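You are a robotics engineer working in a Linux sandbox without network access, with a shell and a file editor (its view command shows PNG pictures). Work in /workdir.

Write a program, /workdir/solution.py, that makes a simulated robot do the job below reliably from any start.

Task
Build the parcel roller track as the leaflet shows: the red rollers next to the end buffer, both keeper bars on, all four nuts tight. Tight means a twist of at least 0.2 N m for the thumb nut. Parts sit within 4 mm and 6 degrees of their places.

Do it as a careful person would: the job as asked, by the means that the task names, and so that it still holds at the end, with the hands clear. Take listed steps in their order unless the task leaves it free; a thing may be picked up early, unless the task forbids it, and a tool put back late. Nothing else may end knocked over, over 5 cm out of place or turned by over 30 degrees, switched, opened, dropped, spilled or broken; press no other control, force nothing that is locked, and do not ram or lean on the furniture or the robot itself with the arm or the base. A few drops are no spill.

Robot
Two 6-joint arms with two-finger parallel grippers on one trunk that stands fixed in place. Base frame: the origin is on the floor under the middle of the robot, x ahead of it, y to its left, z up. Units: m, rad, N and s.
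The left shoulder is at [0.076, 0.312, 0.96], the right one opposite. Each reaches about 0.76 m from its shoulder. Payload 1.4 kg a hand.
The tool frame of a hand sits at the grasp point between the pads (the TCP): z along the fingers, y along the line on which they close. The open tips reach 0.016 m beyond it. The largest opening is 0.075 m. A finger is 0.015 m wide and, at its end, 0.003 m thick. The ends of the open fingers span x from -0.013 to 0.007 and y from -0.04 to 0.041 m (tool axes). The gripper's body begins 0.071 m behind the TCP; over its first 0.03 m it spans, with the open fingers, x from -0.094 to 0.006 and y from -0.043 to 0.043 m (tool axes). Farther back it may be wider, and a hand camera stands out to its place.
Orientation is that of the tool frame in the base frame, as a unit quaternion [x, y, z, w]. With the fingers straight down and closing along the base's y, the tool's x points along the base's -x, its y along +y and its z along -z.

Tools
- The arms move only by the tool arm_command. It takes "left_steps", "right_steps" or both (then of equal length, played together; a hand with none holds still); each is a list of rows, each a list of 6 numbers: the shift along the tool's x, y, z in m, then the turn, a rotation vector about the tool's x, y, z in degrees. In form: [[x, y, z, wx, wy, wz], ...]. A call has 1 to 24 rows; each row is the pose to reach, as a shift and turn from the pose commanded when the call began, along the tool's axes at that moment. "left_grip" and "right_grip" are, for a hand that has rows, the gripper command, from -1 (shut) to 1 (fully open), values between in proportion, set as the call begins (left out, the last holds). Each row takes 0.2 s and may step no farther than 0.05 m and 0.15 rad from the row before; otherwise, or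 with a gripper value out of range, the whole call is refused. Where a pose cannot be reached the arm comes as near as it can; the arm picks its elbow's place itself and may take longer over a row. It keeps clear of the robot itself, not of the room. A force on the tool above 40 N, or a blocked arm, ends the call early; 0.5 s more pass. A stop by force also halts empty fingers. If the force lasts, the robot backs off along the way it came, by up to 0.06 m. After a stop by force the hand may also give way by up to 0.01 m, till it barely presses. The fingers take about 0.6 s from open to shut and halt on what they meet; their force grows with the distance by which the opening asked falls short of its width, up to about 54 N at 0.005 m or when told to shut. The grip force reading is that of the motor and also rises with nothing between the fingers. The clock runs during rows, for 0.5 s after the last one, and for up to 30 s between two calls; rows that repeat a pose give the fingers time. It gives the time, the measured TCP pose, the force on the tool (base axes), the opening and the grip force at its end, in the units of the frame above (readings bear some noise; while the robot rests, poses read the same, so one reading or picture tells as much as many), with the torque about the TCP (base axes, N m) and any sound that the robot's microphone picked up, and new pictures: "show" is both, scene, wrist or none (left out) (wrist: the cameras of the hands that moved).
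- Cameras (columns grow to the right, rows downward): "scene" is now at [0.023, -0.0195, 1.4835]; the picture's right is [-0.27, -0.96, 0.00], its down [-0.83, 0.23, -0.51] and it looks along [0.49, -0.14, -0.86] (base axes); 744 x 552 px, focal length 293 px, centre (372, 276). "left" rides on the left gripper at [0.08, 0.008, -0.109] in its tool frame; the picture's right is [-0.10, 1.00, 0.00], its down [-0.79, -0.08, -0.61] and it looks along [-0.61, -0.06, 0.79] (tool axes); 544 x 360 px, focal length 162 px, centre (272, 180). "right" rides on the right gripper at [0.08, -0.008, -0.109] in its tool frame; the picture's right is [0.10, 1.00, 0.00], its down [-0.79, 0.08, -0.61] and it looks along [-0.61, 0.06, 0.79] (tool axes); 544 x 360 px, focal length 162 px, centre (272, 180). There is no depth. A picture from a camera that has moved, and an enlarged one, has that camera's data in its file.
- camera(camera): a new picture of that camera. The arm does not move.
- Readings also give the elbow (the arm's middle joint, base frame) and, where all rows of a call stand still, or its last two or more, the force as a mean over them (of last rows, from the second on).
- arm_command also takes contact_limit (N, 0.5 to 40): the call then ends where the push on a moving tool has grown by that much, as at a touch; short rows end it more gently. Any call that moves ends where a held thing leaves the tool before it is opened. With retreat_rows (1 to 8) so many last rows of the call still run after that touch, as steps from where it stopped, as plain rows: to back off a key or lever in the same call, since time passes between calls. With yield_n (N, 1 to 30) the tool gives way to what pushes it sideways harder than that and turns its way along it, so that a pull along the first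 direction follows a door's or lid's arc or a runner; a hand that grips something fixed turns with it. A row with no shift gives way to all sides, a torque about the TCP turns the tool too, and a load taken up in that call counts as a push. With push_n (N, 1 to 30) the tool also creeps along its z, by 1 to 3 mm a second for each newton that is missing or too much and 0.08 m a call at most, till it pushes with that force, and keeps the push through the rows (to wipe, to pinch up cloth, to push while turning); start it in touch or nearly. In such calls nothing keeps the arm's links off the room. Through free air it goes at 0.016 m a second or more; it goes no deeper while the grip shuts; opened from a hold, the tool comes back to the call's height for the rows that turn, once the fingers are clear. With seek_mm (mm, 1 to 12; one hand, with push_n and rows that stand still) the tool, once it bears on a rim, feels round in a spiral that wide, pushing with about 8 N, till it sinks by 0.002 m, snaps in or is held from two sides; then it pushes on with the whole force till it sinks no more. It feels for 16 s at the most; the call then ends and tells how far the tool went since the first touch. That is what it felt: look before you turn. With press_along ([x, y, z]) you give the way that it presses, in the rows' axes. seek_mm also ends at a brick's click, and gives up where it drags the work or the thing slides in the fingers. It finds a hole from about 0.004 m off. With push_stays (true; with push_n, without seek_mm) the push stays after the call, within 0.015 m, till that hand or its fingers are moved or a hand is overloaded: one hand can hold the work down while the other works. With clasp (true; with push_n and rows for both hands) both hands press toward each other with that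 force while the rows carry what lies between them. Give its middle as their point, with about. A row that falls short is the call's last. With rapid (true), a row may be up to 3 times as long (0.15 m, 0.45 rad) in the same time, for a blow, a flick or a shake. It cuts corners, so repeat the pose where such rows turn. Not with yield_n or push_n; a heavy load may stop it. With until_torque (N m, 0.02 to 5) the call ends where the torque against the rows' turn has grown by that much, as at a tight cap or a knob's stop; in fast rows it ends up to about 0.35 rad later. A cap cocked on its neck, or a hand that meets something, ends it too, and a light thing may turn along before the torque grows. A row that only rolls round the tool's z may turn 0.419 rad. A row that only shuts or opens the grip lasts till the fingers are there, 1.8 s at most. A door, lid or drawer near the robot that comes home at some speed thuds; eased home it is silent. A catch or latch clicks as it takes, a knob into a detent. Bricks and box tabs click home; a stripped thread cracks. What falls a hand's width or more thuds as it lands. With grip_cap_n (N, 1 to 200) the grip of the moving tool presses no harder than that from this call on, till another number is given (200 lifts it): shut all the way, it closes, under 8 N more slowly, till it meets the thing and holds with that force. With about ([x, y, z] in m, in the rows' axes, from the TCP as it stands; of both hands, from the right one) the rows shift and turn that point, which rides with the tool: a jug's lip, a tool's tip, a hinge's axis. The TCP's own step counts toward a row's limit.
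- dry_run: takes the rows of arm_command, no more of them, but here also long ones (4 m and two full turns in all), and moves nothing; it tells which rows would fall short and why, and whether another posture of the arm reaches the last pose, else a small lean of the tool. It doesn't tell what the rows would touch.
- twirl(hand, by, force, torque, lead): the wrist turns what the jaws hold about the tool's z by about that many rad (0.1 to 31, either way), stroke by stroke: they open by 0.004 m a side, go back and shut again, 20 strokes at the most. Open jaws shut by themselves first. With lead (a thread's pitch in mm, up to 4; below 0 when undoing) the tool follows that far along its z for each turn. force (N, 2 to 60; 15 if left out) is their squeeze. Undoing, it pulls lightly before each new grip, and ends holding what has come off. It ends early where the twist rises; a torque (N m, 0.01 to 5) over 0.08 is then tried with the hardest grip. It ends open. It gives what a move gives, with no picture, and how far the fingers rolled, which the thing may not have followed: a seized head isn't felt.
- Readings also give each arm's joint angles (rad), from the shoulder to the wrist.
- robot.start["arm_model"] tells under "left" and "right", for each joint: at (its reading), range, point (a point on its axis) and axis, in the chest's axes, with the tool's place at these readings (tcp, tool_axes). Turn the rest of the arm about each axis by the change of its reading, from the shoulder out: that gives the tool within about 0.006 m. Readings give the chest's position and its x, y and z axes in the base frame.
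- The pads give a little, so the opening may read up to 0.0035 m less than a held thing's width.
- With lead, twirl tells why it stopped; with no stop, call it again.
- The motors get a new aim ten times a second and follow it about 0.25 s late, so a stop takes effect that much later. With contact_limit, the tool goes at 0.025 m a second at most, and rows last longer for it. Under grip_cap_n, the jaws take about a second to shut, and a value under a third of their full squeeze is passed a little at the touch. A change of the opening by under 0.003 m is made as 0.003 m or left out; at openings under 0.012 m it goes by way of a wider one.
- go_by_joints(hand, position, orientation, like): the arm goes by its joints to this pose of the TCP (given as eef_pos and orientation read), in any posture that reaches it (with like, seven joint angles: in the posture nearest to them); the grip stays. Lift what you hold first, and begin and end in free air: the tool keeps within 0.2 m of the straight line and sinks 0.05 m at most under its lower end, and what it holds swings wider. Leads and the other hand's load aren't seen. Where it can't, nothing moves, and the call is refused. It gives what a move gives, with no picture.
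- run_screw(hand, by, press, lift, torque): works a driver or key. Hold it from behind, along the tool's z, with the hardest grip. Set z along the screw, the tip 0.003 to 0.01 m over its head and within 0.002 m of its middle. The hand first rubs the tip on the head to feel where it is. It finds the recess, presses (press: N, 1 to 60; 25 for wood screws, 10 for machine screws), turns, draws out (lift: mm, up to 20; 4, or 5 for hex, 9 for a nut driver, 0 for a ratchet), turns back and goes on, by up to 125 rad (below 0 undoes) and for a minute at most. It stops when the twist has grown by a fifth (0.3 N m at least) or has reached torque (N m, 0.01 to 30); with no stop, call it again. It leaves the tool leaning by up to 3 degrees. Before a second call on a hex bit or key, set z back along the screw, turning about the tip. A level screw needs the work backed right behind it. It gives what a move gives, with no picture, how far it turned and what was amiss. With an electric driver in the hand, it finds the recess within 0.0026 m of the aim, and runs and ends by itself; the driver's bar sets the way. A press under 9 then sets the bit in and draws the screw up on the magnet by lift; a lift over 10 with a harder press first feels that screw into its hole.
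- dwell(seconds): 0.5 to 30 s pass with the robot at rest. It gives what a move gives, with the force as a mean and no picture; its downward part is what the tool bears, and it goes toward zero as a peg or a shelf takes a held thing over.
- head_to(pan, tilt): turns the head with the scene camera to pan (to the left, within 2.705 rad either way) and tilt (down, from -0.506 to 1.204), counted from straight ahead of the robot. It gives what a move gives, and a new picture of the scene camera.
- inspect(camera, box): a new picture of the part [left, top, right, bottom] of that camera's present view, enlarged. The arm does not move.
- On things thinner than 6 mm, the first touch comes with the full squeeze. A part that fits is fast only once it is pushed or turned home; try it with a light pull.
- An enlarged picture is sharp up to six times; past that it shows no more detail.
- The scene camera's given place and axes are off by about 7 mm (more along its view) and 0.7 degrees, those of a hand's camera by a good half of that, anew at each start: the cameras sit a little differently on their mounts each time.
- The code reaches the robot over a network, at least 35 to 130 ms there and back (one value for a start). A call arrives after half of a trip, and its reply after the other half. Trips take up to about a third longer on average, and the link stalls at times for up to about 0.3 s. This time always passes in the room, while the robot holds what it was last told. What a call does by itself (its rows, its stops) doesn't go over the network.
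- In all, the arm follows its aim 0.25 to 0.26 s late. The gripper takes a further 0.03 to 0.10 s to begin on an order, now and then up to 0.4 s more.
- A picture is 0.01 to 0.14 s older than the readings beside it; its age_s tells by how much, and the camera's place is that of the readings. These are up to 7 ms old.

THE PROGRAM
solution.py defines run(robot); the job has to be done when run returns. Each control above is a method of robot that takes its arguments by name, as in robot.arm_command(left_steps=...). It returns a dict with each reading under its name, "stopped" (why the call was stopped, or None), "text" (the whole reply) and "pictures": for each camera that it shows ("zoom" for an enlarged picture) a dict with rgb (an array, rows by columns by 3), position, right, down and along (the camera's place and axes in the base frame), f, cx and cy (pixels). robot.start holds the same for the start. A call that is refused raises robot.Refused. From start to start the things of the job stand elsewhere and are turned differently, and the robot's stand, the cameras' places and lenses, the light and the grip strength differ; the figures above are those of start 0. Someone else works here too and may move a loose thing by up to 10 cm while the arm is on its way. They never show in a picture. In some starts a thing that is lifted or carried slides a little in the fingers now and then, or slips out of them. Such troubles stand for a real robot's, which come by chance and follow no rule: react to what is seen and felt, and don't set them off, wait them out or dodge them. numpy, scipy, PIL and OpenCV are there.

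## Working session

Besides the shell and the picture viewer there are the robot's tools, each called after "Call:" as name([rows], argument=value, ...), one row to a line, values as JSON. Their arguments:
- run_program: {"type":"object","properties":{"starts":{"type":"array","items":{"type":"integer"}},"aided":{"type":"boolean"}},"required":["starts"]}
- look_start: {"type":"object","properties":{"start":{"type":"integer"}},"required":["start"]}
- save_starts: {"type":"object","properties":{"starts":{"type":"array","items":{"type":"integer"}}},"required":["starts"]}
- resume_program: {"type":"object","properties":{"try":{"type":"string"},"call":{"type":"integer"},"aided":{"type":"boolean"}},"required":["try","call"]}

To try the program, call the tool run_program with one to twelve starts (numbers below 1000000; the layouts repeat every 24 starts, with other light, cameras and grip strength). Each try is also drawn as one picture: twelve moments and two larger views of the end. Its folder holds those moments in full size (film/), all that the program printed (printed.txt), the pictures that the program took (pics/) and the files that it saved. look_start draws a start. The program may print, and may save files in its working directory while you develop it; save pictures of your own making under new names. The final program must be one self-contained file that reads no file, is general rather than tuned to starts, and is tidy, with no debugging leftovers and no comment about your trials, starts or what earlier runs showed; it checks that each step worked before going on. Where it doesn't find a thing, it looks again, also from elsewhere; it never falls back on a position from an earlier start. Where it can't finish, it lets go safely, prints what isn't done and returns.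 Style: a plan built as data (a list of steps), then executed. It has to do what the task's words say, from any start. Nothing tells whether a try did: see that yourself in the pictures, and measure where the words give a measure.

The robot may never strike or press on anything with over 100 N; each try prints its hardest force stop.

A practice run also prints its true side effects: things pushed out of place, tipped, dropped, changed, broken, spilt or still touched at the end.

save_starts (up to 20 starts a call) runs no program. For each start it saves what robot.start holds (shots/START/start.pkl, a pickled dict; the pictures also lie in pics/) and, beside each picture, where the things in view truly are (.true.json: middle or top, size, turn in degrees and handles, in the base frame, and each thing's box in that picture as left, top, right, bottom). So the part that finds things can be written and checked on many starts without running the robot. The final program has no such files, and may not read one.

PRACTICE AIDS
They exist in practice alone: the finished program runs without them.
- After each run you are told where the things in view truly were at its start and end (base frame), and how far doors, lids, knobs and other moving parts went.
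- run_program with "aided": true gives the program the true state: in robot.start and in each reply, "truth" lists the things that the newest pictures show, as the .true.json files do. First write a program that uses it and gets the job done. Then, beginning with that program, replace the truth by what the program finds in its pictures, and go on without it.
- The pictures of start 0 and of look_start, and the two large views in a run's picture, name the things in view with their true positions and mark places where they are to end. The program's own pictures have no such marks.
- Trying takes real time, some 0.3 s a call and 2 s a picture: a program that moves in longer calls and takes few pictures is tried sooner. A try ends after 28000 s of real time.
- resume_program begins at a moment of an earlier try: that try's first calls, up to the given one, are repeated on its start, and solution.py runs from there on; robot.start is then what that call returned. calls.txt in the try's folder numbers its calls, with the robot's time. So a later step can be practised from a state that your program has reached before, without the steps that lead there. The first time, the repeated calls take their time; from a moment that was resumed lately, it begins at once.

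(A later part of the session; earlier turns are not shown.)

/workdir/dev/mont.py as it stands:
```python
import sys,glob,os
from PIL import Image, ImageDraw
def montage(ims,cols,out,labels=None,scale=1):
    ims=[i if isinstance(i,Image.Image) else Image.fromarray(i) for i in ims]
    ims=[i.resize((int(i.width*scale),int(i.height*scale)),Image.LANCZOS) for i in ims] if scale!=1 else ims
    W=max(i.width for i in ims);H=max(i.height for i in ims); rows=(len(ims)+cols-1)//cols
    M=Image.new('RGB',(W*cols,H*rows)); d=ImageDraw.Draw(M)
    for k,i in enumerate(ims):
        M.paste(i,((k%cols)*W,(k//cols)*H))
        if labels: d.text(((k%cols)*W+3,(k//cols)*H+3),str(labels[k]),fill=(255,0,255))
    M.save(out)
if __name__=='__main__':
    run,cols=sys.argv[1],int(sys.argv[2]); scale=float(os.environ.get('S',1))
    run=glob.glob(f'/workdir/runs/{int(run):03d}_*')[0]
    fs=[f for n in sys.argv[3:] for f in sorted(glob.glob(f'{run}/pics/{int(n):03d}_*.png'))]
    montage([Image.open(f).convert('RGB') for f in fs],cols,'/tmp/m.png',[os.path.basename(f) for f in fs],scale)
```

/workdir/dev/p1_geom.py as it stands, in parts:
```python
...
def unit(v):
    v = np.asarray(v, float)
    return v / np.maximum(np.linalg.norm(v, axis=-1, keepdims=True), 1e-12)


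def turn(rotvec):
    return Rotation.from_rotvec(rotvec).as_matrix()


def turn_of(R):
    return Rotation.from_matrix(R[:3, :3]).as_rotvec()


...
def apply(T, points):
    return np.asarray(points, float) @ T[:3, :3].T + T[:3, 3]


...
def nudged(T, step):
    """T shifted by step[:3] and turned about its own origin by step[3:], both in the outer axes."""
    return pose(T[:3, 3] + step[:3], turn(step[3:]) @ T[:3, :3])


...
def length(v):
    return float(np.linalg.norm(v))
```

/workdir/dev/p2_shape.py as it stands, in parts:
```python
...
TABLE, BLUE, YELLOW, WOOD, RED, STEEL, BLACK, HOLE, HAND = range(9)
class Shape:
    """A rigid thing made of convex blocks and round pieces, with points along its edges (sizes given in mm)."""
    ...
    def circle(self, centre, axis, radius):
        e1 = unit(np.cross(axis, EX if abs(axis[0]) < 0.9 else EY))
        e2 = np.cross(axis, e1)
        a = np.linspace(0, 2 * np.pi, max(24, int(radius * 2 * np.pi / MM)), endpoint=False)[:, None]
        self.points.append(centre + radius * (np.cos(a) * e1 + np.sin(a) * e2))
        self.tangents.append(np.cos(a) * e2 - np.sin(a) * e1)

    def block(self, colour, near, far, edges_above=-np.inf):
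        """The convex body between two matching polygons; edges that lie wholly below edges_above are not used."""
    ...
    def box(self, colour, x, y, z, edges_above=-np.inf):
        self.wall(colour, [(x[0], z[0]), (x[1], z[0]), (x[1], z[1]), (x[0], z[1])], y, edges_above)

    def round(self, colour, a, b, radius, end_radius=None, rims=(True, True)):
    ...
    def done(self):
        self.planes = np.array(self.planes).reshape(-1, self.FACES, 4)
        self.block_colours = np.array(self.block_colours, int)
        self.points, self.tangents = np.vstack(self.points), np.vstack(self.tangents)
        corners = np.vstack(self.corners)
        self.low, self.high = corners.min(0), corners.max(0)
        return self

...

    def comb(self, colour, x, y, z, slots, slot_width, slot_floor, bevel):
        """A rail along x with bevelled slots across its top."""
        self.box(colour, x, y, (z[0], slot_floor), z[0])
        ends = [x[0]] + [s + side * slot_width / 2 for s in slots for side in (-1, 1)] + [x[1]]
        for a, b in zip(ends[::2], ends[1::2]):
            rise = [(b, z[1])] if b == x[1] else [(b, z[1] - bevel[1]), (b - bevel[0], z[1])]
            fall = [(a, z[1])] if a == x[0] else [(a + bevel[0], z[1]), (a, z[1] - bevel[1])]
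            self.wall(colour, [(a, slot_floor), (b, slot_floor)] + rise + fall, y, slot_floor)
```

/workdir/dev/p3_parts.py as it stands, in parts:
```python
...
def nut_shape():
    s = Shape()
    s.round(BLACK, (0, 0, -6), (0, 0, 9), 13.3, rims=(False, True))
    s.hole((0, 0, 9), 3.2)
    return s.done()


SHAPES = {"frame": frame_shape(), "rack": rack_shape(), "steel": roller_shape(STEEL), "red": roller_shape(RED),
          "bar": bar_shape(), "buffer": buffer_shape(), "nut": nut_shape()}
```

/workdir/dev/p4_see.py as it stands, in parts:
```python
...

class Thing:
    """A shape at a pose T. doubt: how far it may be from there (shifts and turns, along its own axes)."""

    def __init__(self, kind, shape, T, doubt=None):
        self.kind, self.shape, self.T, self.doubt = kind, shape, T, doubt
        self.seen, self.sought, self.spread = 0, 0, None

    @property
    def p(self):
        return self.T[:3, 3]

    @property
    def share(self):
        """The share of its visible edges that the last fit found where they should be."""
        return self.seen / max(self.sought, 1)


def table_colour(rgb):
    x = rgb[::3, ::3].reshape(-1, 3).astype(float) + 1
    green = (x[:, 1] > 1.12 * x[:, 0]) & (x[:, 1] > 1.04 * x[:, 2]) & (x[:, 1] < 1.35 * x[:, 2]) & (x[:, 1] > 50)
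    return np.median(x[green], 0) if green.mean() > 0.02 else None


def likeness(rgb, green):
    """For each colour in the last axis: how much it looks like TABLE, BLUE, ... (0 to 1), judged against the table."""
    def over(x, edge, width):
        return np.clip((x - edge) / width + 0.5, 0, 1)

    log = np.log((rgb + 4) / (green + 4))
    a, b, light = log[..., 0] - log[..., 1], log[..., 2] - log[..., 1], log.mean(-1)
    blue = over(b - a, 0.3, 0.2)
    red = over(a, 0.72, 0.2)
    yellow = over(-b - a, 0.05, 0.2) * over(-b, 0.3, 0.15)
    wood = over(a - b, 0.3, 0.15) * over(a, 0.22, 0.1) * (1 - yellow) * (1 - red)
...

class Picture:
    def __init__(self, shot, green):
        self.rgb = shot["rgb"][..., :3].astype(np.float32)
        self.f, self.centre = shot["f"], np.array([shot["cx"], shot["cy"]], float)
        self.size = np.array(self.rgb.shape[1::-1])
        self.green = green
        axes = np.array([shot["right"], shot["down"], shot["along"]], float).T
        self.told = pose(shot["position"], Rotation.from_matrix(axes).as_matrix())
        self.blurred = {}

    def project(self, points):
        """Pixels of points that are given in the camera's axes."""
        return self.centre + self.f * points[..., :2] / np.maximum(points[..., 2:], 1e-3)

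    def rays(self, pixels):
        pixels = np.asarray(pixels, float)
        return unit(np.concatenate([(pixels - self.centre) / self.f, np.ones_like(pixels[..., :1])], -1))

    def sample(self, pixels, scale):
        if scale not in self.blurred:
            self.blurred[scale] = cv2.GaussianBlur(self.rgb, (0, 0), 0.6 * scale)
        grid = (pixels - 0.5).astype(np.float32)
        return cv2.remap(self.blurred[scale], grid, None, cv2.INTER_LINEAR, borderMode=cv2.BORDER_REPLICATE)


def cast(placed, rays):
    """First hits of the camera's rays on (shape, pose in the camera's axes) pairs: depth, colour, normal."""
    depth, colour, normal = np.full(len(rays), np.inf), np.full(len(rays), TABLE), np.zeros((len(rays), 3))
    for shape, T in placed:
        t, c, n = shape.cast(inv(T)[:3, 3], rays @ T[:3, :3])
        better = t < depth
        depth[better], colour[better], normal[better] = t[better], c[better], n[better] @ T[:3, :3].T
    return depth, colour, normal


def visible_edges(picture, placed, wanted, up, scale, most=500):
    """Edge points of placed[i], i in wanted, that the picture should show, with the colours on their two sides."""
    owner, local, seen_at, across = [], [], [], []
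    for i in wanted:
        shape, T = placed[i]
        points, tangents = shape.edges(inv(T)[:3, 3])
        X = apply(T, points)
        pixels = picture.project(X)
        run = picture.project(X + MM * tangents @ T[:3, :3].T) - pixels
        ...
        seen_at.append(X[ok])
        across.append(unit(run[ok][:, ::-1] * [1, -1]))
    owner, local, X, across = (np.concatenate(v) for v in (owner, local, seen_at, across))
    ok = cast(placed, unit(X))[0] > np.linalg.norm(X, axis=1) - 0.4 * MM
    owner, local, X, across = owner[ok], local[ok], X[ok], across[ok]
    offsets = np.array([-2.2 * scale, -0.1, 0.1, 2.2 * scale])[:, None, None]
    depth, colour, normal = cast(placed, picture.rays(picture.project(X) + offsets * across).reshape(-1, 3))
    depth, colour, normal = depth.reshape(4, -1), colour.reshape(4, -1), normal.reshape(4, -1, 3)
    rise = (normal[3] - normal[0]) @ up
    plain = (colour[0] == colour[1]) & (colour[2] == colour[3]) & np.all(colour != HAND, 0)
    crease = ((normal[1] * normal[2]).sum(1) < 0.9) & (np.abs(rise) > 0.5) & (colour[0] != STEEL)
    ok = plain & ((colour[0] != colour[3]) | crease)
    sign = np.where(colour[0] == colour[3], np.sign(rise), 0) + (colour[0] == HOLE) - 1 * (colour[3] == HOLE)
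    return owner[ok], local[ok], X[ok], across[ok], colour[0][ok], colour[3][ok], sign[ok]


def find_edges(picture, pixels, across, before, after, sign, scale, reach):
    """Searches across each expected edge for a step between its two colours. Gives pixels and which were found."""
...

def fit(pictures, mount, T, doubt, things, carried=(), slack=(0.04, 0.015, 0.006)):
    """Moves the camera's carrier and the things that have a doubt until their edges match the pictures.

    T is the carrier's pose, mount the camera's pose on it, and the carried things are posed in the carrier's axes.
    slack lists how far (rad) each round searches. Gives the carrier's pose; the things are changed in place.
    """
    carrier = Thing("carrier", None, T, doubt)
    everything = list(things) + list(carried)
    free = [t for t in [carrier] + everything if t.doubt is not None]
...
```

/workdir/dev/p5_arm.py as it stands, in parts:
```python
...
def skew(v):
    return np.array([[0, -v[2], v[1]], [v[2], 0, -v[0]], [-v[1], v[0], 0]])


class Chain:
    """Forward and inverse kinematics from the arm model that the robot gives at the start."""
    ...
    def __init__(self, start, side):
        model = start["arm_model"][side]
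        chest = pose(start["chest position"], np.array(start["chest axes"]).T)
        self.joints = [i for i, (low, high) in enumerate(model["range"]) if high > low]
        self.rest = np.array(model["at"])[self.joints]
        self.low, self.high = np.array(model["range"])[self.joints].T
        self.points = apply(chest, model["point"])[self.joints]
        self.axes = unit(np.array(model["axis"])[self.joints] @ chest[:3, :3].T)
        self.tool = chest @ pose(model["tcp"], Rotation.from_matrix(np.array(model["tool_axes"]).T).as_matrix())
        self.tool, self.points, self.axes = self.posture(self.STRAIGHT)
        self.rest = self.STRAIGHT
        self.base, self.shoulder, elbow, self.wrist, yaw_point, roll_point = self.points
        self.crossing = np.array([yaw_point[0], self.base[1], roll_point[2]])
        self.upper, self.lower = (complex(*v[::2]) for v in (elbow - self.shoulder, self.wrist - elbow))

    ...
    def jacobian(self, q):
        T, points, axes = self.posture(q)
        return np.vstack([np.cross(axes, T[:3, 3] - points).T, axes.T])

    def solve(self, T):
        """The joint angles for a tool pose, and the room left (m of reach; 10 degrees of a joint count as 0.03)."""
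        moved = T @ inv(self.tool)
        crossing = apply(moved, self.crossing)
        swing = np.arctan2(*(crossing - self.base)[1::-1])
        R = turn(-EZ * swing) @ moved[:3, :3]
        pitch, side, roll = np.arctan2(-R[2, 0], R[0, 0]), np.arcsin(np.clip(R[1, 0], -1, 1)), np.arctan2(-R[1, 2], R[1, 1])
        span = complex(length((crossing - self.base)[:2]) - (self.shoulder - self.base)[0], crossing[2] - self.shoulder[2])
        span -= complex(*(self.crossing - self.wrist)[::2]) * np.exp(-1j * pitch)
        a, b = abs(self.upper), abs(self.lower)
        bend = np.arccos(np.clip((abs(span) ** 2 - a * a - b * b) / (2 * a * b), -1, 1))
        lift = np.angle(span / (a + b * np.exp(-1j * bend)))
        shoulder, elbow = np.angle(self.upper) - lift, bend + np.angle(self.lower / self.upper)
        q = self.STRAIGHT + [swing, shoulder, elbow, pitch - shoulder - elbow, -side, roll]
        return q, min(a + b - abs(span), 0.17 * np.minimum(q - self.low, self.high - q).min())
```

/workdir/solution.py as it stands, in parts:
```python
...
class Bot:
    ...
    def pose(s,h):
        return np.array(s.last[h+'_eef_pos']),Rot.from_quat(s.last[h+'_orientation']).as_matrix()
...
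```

```bash
cd /workdir/dev; mkdir -p old; cp p4_see.py lib.py old/; python3 - <<'E'
import re
s=open('p5_arm.py').read()
s=s.replace("""        self.upper, self.lower = (complex""","""        self.sense = np.round((self.axes * [EZ, EY, EY, EY, EZ, EX]).sum(1))
        self.upper, self.lower = (complex""")
s=s.replace("q = self.STRAIGHT + [swing, shoulder, elbow, pitch - shoulder - elbow, -side, roll]","q = self.STRAIGHT + self.sense * [swing, shoulder, elbow, pitch - shoulder - elbow, side, roll]")
s=s.replace("""        pitch, side, roll = np.arctan2(-R[2, 0], R[0, 0]), np.arcsin(np.clip(R[1, 0], -1, 1)), np.arctan2(-R[1, 2], R[1, 1])
        span = complex(length((crossing - self.base)[:2]) - (self.shoulder - self.base)[0], crossing[2] - self.shoulder[2])
        span -= complex""","""        pitch, roll = np.arctan2(-R[2, 0], R[0, 0]), np.arctan2(-R[1, 2], R[1, 1])
        side = np.arcsin(np.clip(R[1, 0], -1, 1))
        out = length((crossing - self.base)[:2]) - (self.shoulder - self.base)[0]
        span = complex(out, crossing[2] - self.shoulder[2])
        span -= complex""")
open('p5_arm.py','w').write(s)

s=open('p2_shape.py').read()
s=s.replace('''    def comb(self''','''    def distance(self, points):
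        """About how far each point is outside the shape (below 0: inside)."""
        best = np.full(len(points), np.inf)
        if len(self.planes):
            best = (self.planes[..., :3] @ points.T - self.planes[..., 3:]).max(1).min(0)
        for a, b, r0, r1, _ in self.rounds:
            along = (points - a) @ unit(b - a)
            out = np.linalg.norm(points - a - np.outer(along, unit(b - a)), axis=1) - max(r0, r1)
            best = np.minimum(best, np.maximum(out, np.maximum(-along, along - length(b - a))))
        return best

    def comb(self''')
open('p2_shape.py','w').write(s)

s=open('p3_parts.py').read()
s=s.replace('''SHAPES = {''','''def finger_shape(side):
    """A finger of a shut hand, in the tool's axes."""
    sections = [[(x, side * y, z) for x, y in ((near, pad), (far, pad), (far, back), (near, back))]
                for z, near, far, pad, back in ((16, 6.4, -5.7, 0.1, 2.8), (-10.4, 6.4, -29.3, 1, 7.5),
                                                (-46.9, 7.4, -52.4, 2.4, 21.8), (-65.2, 4.3, -52.1, 3.3, 29.4))]
    s = Shape()
    for a, b in zip(sections, sections[1:]):
        s.block(HAND, a, b)
    return s.done()


def gripper_shape():
    s = Shape()
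    s.box(HAND, (-96, 8), (-50, 50), (-101, -64))
    s.round(HAND, (-44, 0, -101), (-44, 0, -210), 40)
    return s.done()


SHAPES = {''')
s=s.replace('''"nut": nut_shape()}''','''"nut": nut_shape(), "hand": gripper_shape()}
FINGERS = {side: finger_shape(side) for side in (-1, 1)}''')
open('p3_parts.py','w').write(s)

s=open('p4_see.py').read()
a=s.index('class Thing:'); b=s.index('def table_colour')
s=s[:a]+'''class Thing:
    """Something with a pose T, and mostly a shape. It moves with its parent: the table, a rack, the frame or a hand."""

    def __init__(self, kind, T, parent=None, shape=None):
        self.kind, self.shape = kind, shape or SHAPES.get(kind)
        self.parent, self.local = None, None
        self.seen, self.sought, self.cov = 0, 0, None
        self.put(T, parent)

    def put(self, T, parent=None):
        self.parent = parent or self.parent
        self.local = inv(self.parent.T) @ T if self.parent else T

    @property
    def T(self):
        return self.parent.T @ self.local if self.parent else self.local

    @property
    def p(self):
        return self.T[:3, 3]

    @property
    def line(self):
        """The thing itself and all that it rides on."""
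        return [self] + (self.parent.line if self.parent else [])

    @property
    def share(self):
        """The share of its visible edges that the last fit found where they should be."""
        return self.seen / max(self.sought, 1)


'''+s[b:]
s=s.replace('''class Picture:
    def __init__(self, shot, green):
        self.rgb''','''class Picture:
    def __init__(self, shot, camera, green):
        self.camera = camera
        self.rgb''')
s=s.replace('''        axes = np.array([shot["right"], shot["down"], shot["along"]], float).T
        self.told = pose(shot["position"], Rotation.from_matrix(axes).as_matrix())
''','')
s=s.replace('''def table_colour''','''def told_pose(shot):
    axes = np.array([shot["right"], shot["down"], shot["along"]], float).T
    return pose(shot["position"], Rotation.from_matrix(axes).as_matrix())


def table_colour''')
s=s.replace('''def cast(placed, rays):''','''    def place(self, things):
        """The things' shapes with their poses in the camera's axes."""
        view = inv(self.camera.T)
        return [(thing.shape, view @ thing.T) for thing in things]


def cast(placed, rays):''').replace('''borderMode=cv2.BORDER_REPLICATE)


    def place''','''borderMode=cv2.BORDER_REPLICATE)

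    def place(''').replace("def place((","def place(")
s=s.replace("def visible_edges(picture, placed, wanted, up, scale, most=500):","def visible_edges(picture, placed, wanted, scale, most=400):")
s=s.replace("rise = (normal[3] - normal[0]) @ up","rise = (normal[3] - normal[0]) @ picture.camera.T[2, :3]")
s=s.replace('''    plain = (colour[0] == colour[1]) & (colour[2] == colour[3]) & np.all(colour != HAND, 0)
    crease = ((normal[1] * normal[2]).sum(1) < 0.9) & (np.abs(rise) > 0.5) & (colour[0] != STEEL)
''','''    finger = np.array([shape in FINGERS.values() for shape, _ in placed])[owner]
    plain = (colour[0] == colour[1]) & (colour[2] == colour[3]) & (finger | np.all(colour != HAND, 0))
    crease = ((normal[1] * normal[2]).sum(1) < 0.9) & (np.abs(rise) > 0.5) & (colour[0] != STEEL) & ~finger
''')
a=s.index('def fit(')
s=s[:a]+'''def fit(pictures, things, doubts, slack, wanted=None):
    """Moves all that is in doubt (things, cameras, what carries them) until the things' edges match the pictures.

    doubts tells how far each may be off, in shifts and turns along its own axes; slack, how far (rad) each round
    searches. Only the edges of the wanted things count (left out: all but the robot); the others just hide.
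    """
    free = list(doubts)
    prior = [thing.local for thing in free]
    weight = 1 / np.square(np.concatenate([doubts[thing] for thing in free]))
    wanted = wanted or [thing for thing in things if thing.kind not in ("hand", "finger")]
    indices = [things.index(thing) for thing in wanted]

    def misses(picture, owner, local, found, across, moves):
        stack, camera = np.array([thing.T for thing in things])[owner], picture.camera.T
        points = np.einsum("nij,nj->ni", stack[:, :3, :3], local) + stack[:, :3, 3]
        X = apply(inv(camera), points)
        z = np.maximum(X[:, 2], 1e-3)
        pull = np.c_[across, -(across * X[:, :2]).sum(1) / z] * (picture.f / z)[:, None] @ camera[:3, :3].T
        J = np.zeros((len(X), len(weight)))
        for k, thing in enumerate(free):
            rows, T = np.flatnonzero(moves[owner, k]), thing.T
            own = pull[rows] @ T[:3, :3] * moves[owner[rows], k, None]
            J[rows, 6 * k:6 * k + 6] = np.c_[own, np.cross(apply(inv(T), points[rows]), own)]
        return ((found - picture.project(X)) * across).sum(1), J

    for angle in slack:
        matches, sought = [], np.zeros(len(things), int)
        for picture in pictures:
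            reach = max(3.0, angle * picture.f)
            scale = 1 if reach < 14 else 2 if reach < 40 else 3
            owner, local, X, across, *looks = visible_edges(picture, picture.place(things), indices, scale)
            if len(owner):
                found, ok = find_edges(picture, picture.project(X), across, *looks, scale, reach)
                moves = np.array([[(f in thing.line) - (f in picture.camera.line) for f in free] for thing in things])
                matches.append((picture, reach, owner[ok], local[ok], found[ok], across[ok], moves))
                sought += np.bincount(owner, minlength=len(things))
        for narrowing in (0.6, 0.4, 0.25, 0.15, 0.1):
            offs = [inv(thing.local) @ P for thing, P in zip(free, prior)]
            pull = weight * np.concatenate([np.r_[off[:3, 3], turn_of(off)] for off in offs])
            normal, seen = np.diag(weight), np.zeros(len(things), int)
            for picture, reach, *match in matches:
                miss, J = misses(picture, *match)
                width = max(0.6, narrowing * reach)
                w = 0.1 / width ** 2 / (1 + (miss / width) ** 2) ** 2
                normal += J.T @ (J * w[:, None])
                pull += J.T @ (w * miss)
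                seen += np.bincount(match[0][np.abs(miss) < 1.5], minlength=len(things))
            for thing, step in zip(free, np.linalg.solve(normal, pull).reshape(-1, 6)):
                thing.local = thing.local @ pose(step[:3], turn(step[3:]))
    for i in indices:
        things[i].seen, things[i].sought = seen[i], sought[i]
    cov = np.linalg.inv(normal)
    for k, thing in enumerate(free):
        thing.cov = cov[6 * k:6 * k + 6, 6 * k:6 * k + 6]
    return seen.sum() / max(sought.sum(), 1)


def doubt(shift, angle):
    """Doubt along and about a thing's x, y and z, given in mm and degrees."""
    return np.maximum(np.r_[np.broadcast_to(shift, 3) * MM, np.broadcast_to(angle, 3) * DEG], 1e-6)


def flat_doubt(shift, angle):
    return doubt((shift, shift, 0), (0, 0, angle))
'''
open('p4_see.py','w').write(s)
E
sed -n 50,85p p4_see.py
cat > p6_robot.py <<'E'


# ---------------------------------------------------------------- the robot

DOWN = np.diag([-1.0, 1.0, -1.0])


def tool_turn(yaw=0.0, lean=0.0, tip=0.0):
    """Fingers down, leaning away from the camera's side by lean, then tipped sideways about the yawed x."""
    return turn(EZ * yaw) @ turn(EX * tip) @ turn(-EY * lean) @ DOWN


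def between(A, B, share):
    """A pose on the way from A to B, whose yaw never passes behind the arm."""
    a, b = (Rotation.from_matrix(T[:3, :3] @ DOWN).as_euler("ZXY") for T in (A, B))
    R = Rotation.from_euler("ZXY", a + share * (b - a)).as_matrix() @ DOWN
    return pose(A[:3, 3] + share * (B[:3, 3] - A[:3, 3]), R)


class Hand(Thing):
    """An arm's hand: where it is told to be (aim), where it reads (read) and where it truly is (T).

    The error of the reading is learnt from the hand's pictures, by a Kalman filter over the offsets of the six joints,
    the offset of the arm's foot, and a local rest that fades as the hand moves on.
    """

    SPREAD = np.r_[doubt(0, 2)[3:], doubt(0, 2)[3:], doubt(8, 0.7), doubt(1.5, 0.4)]
    WIDEST = 0.075

    def __init__(self, start, side):
        super().__init__("hand", np.eye(4))
        self.side, self.outward = side, 1 if side == "left" else -1
        self.chain = Chain(start, side)
        self.fingers = [Thing("finger", np.eye(4), self, FINGERS[s]) for s in FINGERS]
        self.error, self.error_cov = np.zeros(18), np.diag(self.SPREAD ** 2)
        self.note(start)
        self.aim, self.last_look, self.aim_known, self.calibrated = self.read, self.read, True, False
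        self.camera = Thing("camera", told_pose(start["pictures"][side]), self)

    def note(self, reply):
        side = self.side
        self.read = pose(reply[side + "_eef_pos"], Rotation.from_quat(reply[side + "_orientation"]).as_matrix())
        self.opening = reply[side + "_opening"]
        self.force, self.torque = np.array(reply[side + "_force"]), np.array(reply[side + "_torque"])
        self.local = self.truly(self.read)
        for s, finger in zip(FINGERS, self.fingers):
            finger.local = pose(EY * s * self.opening / 2)

    def effect(self, read):
        """How the error's 18 numbers move the tool at this reading."""
        foot = np.eye(6)
        foot[:3, 3:] = -skew(read[:3, 3] - self.chain.base)
        return np.c_[self.chain.jacobian(self.chain.solve(read)[0]), foot, np.eye(6)]

    def truly(self, read):
        return nudged(read, self.effect(read) @ self.error)

    def reading_for(self, T):
        read = T
        for _ in range(3):
            read = nudged(T, -self.effect(read) @ self.error)
        return read

    def room(self, T):
        return self.chain.solve(self.reading_for(T))[1]

    def learn(self):
        """Takes the pose that a fit has just given the hand into the filter."""
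        way = gap(self.last_look, self.read)
        keep = np.r_[np.ones(12), np.full(6, np.exp(-0.15 - length(way[:3]) / 0.1 - length(way[3:]) / 0.5))]
        error = keep * self.error
        cov = self.error_cov * np.outer(keep, keep) + np.diag((1 - keep ** 2) * self.SPREAD ** 2)
        H, axes = self.effect(self.read), np.kron(np.eye(2), self.T[:3, :3])
        found = gap(self.read, self.T)
        gain = cov @ H.T @ np.linalg.inv(H @ cov @ H.T + axes @ self.cov @ axes.T)
        self.error, self.error_cov = error + gain @ (found - H @ error), cov - gain @ H @ cov
        self.error[12:] += found - H @ self.error
        self.last_look = self.read

    def unsure(self):
        """The doubt about the hand's pose, along its own axes."""
        H = np.kron(np.eye(2), self.T[:3, :3].T) @ self.effect(self.read)
        return np.hypot(np.sqrt(np.diag(H @ self.error_cov @ H.T)), doubt(2.5, 0.7))


class Body:
    """The robot's calls, with moves given as lists of poses."""

    def __init__(self, robot):
        self.robot, self.reply = robot, robot.start
        self.hands = [Hand(robot.start, side) for side in HANDS]
        self.greens = {}

    def call(self, name, **arguments):
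        self.reply = getattr(self.robot, name)(**arguments)
        if "left_eef_pos" in self.reply:
            for hand in self.hands:
                hand.note(self.reply)
        return self.reply

    def picture(self, name, camera, box=None):
        """A new picture of a camera, or of a box in its view."""
        if box is None:
            shot = self.call("camera", camera=name)["pictures"][name]
        else:
            shot = self.call("inspect", camera=name, box=[int(edge) for edge in box])["pictures"]["zoom"]
        green = table_colour(shot["rgb"])
        if green is not None:
            self.greens[name] = green
        return Picture(shot, camera, self.greens.get(name, np.array([100.0, 130.0, 110.0])))

    def play(self, rows, opening=None, **options):
        """Sends each hand its list of aims, one a row. Tells why the arms stopped early, if they did."""
        count = len(next(iter(rows.values())))
        for first in range(0, count, 24):
            arguments = dict(options)
            for hand, aims in rows.items():
                steps = [inv(hand.aim) @ aim for aim in aims[first:first + 24]]
                arguments[hand.side + "_steps"] = [np.r_[D[:3, 3], turn_of(D) / DEG].tolist() for D in steps]
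                if opening is not None:
                    arguments[hand.side + "_grip"] = 2 * opening / Hand.WIDEST - 1
            stopped = self.call("arm_command", **arguments)["stopped"]
            for hand, aims in rows.items():
                hand.aim = hand.read if stopped else aims[first:first + 24][-1]
                hand.aim_known &= not stopped
            if stopped:
                return stopped
        return None

    def move(self, ways, speed=0.15, rest=0, **options):
        """Takes each hand's aim through its list of poses, in step with the other hand's."""
        rows = {hand: [] for hand in ways}
        ends = [{hand: hand.aim for hand in ways}] + [dict(zip(ways, poses)) for poses in zip(*ways.values())]
        for begin, end in zip(ends, ends[1:]):
            gaps = [gap(between(begin[hand], end[hand], k / 4), between(begin[hand], end[hand], (k + 1) / 4))
                    for hand in ways for k in range(4)]
            count = int(4 * max(max(length(g[:3]) / (0.2 * speed), length(g[3:]) / 0.14) for g in gaps)) + 1
            for hand in ways:
                rows[hand] += [between(begin[hand], end[hand], (k + 1) / count) for k in range(count)]
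        return self.play({hand: aims + aims[-1:] * rest for hand, aims in rows.items()}, **options)
E
cat > lib.py <<'E'
import glob as _g, os as _o
for _f in sorted(_g.glob(_o.path.dirname(_o.path.abspath(__file__))+'/p[0-9]*.py')):
    exec(compile(open(_f).read(),_f,'exec'))
np.set_printoptions(precision=4,suppress=True,linewidth=170)
import pickle
def load(n,name='log.pkl'):
    return pickle.load(open(_g.glob(f'/workdir/runs/{n:03d}_*/{name}')[0],'rb'))
def overlay(picture,things,mag=2,reach=4,wanted=None):
    placed=picture.place(things)
    owner,local,X,across,be,af,sg=visible_edges(picture,placed,[i for i,t in enumerate(things) if (t in wanted if wanted else t.kind not in('hand','finger'))],1)
    im=cv2.resize(np.clip((picture.rgb/255)**0.8*255,0,255).astype(np.uint8),None,fx=mag,fy=mag,interpolation=cv2.INTER_CUBIC)
    if len(owner):
        px=picture.project(X); found,ok=find_edges(picture,px,across,be,af,sg,1,reach)
        for p,f,o in zip(px,found,ok):
            c=(255,0,0) if not o else (0,255,0) if length(p-f)<1 else (255,255,0)
            cv2.circle(im,tuple(((p*mag-0.5)*16).astype(int)),12,c,-1,cv2.LINE_AA,4)
            if o and length(p-f)>=1: cv2.line(im,tuple((p*mag).astype(int)),tuple((f*mag).astype(int)),(255,0,255))
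    return im
from mont import montage
E
cat > x0.py <<'E'


# ---- development aids
import pickle as _pk
np.set_printoptions(precision=4,suppress=True,linewidth=170)
class Logged:
    def __init__(s,robot): s._r=robot; s.start=robot.start; s.Refused=robot.Refused; s.log=[]
    def __getattr__(s,name):
        def f(**k):
            r=getattr(s._r,name)(**k); s.log.append(dict(name=name,args=k,reply=r)); return r
        return f
    def save(s): _pk.dump(dict(start=s.start,log=s.log),open('log.pkl','wb'))
U=np.r_[[1000]*3,[180/np.pi]*3]
def fmt(g): return ' '.join('%5.1f'%v for v in g*U[:len(g)])
E
cat > e4.py <<'E'
def run(robot):
    robot=Logged(robot)
    try:
        b=Body(robot)
        b.move({h:[pose((0.24,0.47*h.outward,1.0),tool_turn(0.5*h.outward))] for h in b.hands},speed=0.2)
        r=b.call('head_to',pan=-0.1,tilt=0.98)
        b.call('inspect',camera='scene',box=[162,120,162+440,120+326])
        print(r.keys(), r['pictures']['scene'].keys())
    finally:
        robot.save()
E
cat > mk.sh <<'E'
#!/bin/bash
# mk.sh [experiment.py]: builds ../solution.py
cd /workdir/dev; if [ -n "$1" ]; then cat p[0-9]*.py x0.py $1 > ../solution.py; else cat p[0-9]*.py > ../solution.py; fi; python3 -c "import ast;ast.parse(open('/workdir/solution.py').read())"
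E
chmod +x mk.sh; ./mk.sh e4.py; python3 - <<'E'
import sys; sys.path.insert(0,'/workdir/dev')
from lib import *
L=load(5); b=Body(type('R',(),{'start':L['start']}))
for h in b.hands: print(h.chain.solve(h.read),L['start'][h.side+'_joint angles'],h.camera.local, h.room(pose((0.24,0.47*h.outward,1.0),tool_turn(0.5*h.outward))))
print(tool_turn(0,0.5),tool_turn(0,0,0.5))
E
```

```text
        return np.clip((x - edge) / width + 0.5, 0, 1)

    log = np.log((rgb + 4) / (green + 4))
    a, b, light = log[..., 0] - log[..., 1], log[..., 2] - log[..., 1], log.mean(-1)
    blue = over(b - a, 0.3, 0.2)
    red = over(a, 0.72, 0.2)
    yellow = over(-b - a, 0.05, 0.2) * over(-b, 0.3, 0.15)
    wood = over(a - b, 0.3, 0.15) * over(a, 0.22, 0.1) * (1 - yellow) * (1 - red)
    table = over(-np.hypot(a, b), -0.15, 0.1) * over(light, -1.1, 0.3)
    plain = (1 - blue) * (1 - red) * (1 - yellow)
    steel = plain * over(light, -0.8, 0.3) * (1 - 0.7 * table) * (1 - 0.7 * wood)
    black = plain * over(-light, 0.45, 0.25) * (1 - 0.7 * table)
    return np.stack([table, blue, yellow, wood, red, steel, black, over(-light, 0, 0.4), black], -1)


class Picture:
    def __init__(self, shot, camera, green):
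        self.camera = camera
        self.rgb = shot["rgb"][..., :3].astype(np.float32)
        self.f, self.centre = shot["f"], np.array([shot["cx"], shot["cy"]], float)
        self.size = np.array(self.rgb.shape[1::-1])
        self.green = green
        self.blurred = {}

    def project(self, points):
        """Pixels of points that are given in the camera's axes."""
        return self.centre + self.f * points[..., :2] / np.maximum(points[..., 2:], 1e-3)

    def rays(self, pixels):
        pixels = np.asarray(pixels, float)
        return unit(np.concatenate([(pixels - self.centre) / self.f, np.ones_like(pixels[..., :1])], -1))

    def sample(self, pixels, scale):
        if scale not in self.blurred:
            self.blurred[scale] = cv2.GaussianBlur(self.rgb, (0, 0), 0.6 * scale)
        grid = (pixels - 0.5).astype(np.float32)
(array([-0.7151,  0.0805,  1.7803,  1.2806,  1.5892, -0.7151]), np.float64(0.04340442431764005)) [-0.714, 0.079, 0.0, 1.782, 1.279, 1.59, -0.714] [[-0.0988 -0.7866 -0.6095  0.0806]
 [ 0.9951 -0.0777 -0.0611  0.0073]
 [ 0.0007 -0.6125  0.7904 -0.11  ]
 [ 0.      0.      0.      1.    ]] 0.023448905307909215
(array([0.5681, 0.3213, 1.4914, 1.3535, 1.5646, 0.5639]), np.float64(0.03100598922841161)) [0.567, 0.321, 0.0, 1.491, 1.354, 1.566, 0.565] [[ 0.0949 -0.7869 -0.6097  0.081 ]
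 [ 0.9955  0.0765  0.0562 -0.008 ]
 [ 0.0024 -0.6123  0.7906 -0.1095]
 [ 0.      0.      0.      1.    ]] 0.023467433851077704
[[-0.8776  0.      0.4794]
 [ 0.      1.      0.    ]
 [-0.4794  0.     -0.8776]] [[-1.      0.      0.    ]
 [ 0.      0.8776  0.4794]
 [ 0.      0.4794 -0.8776]]
```

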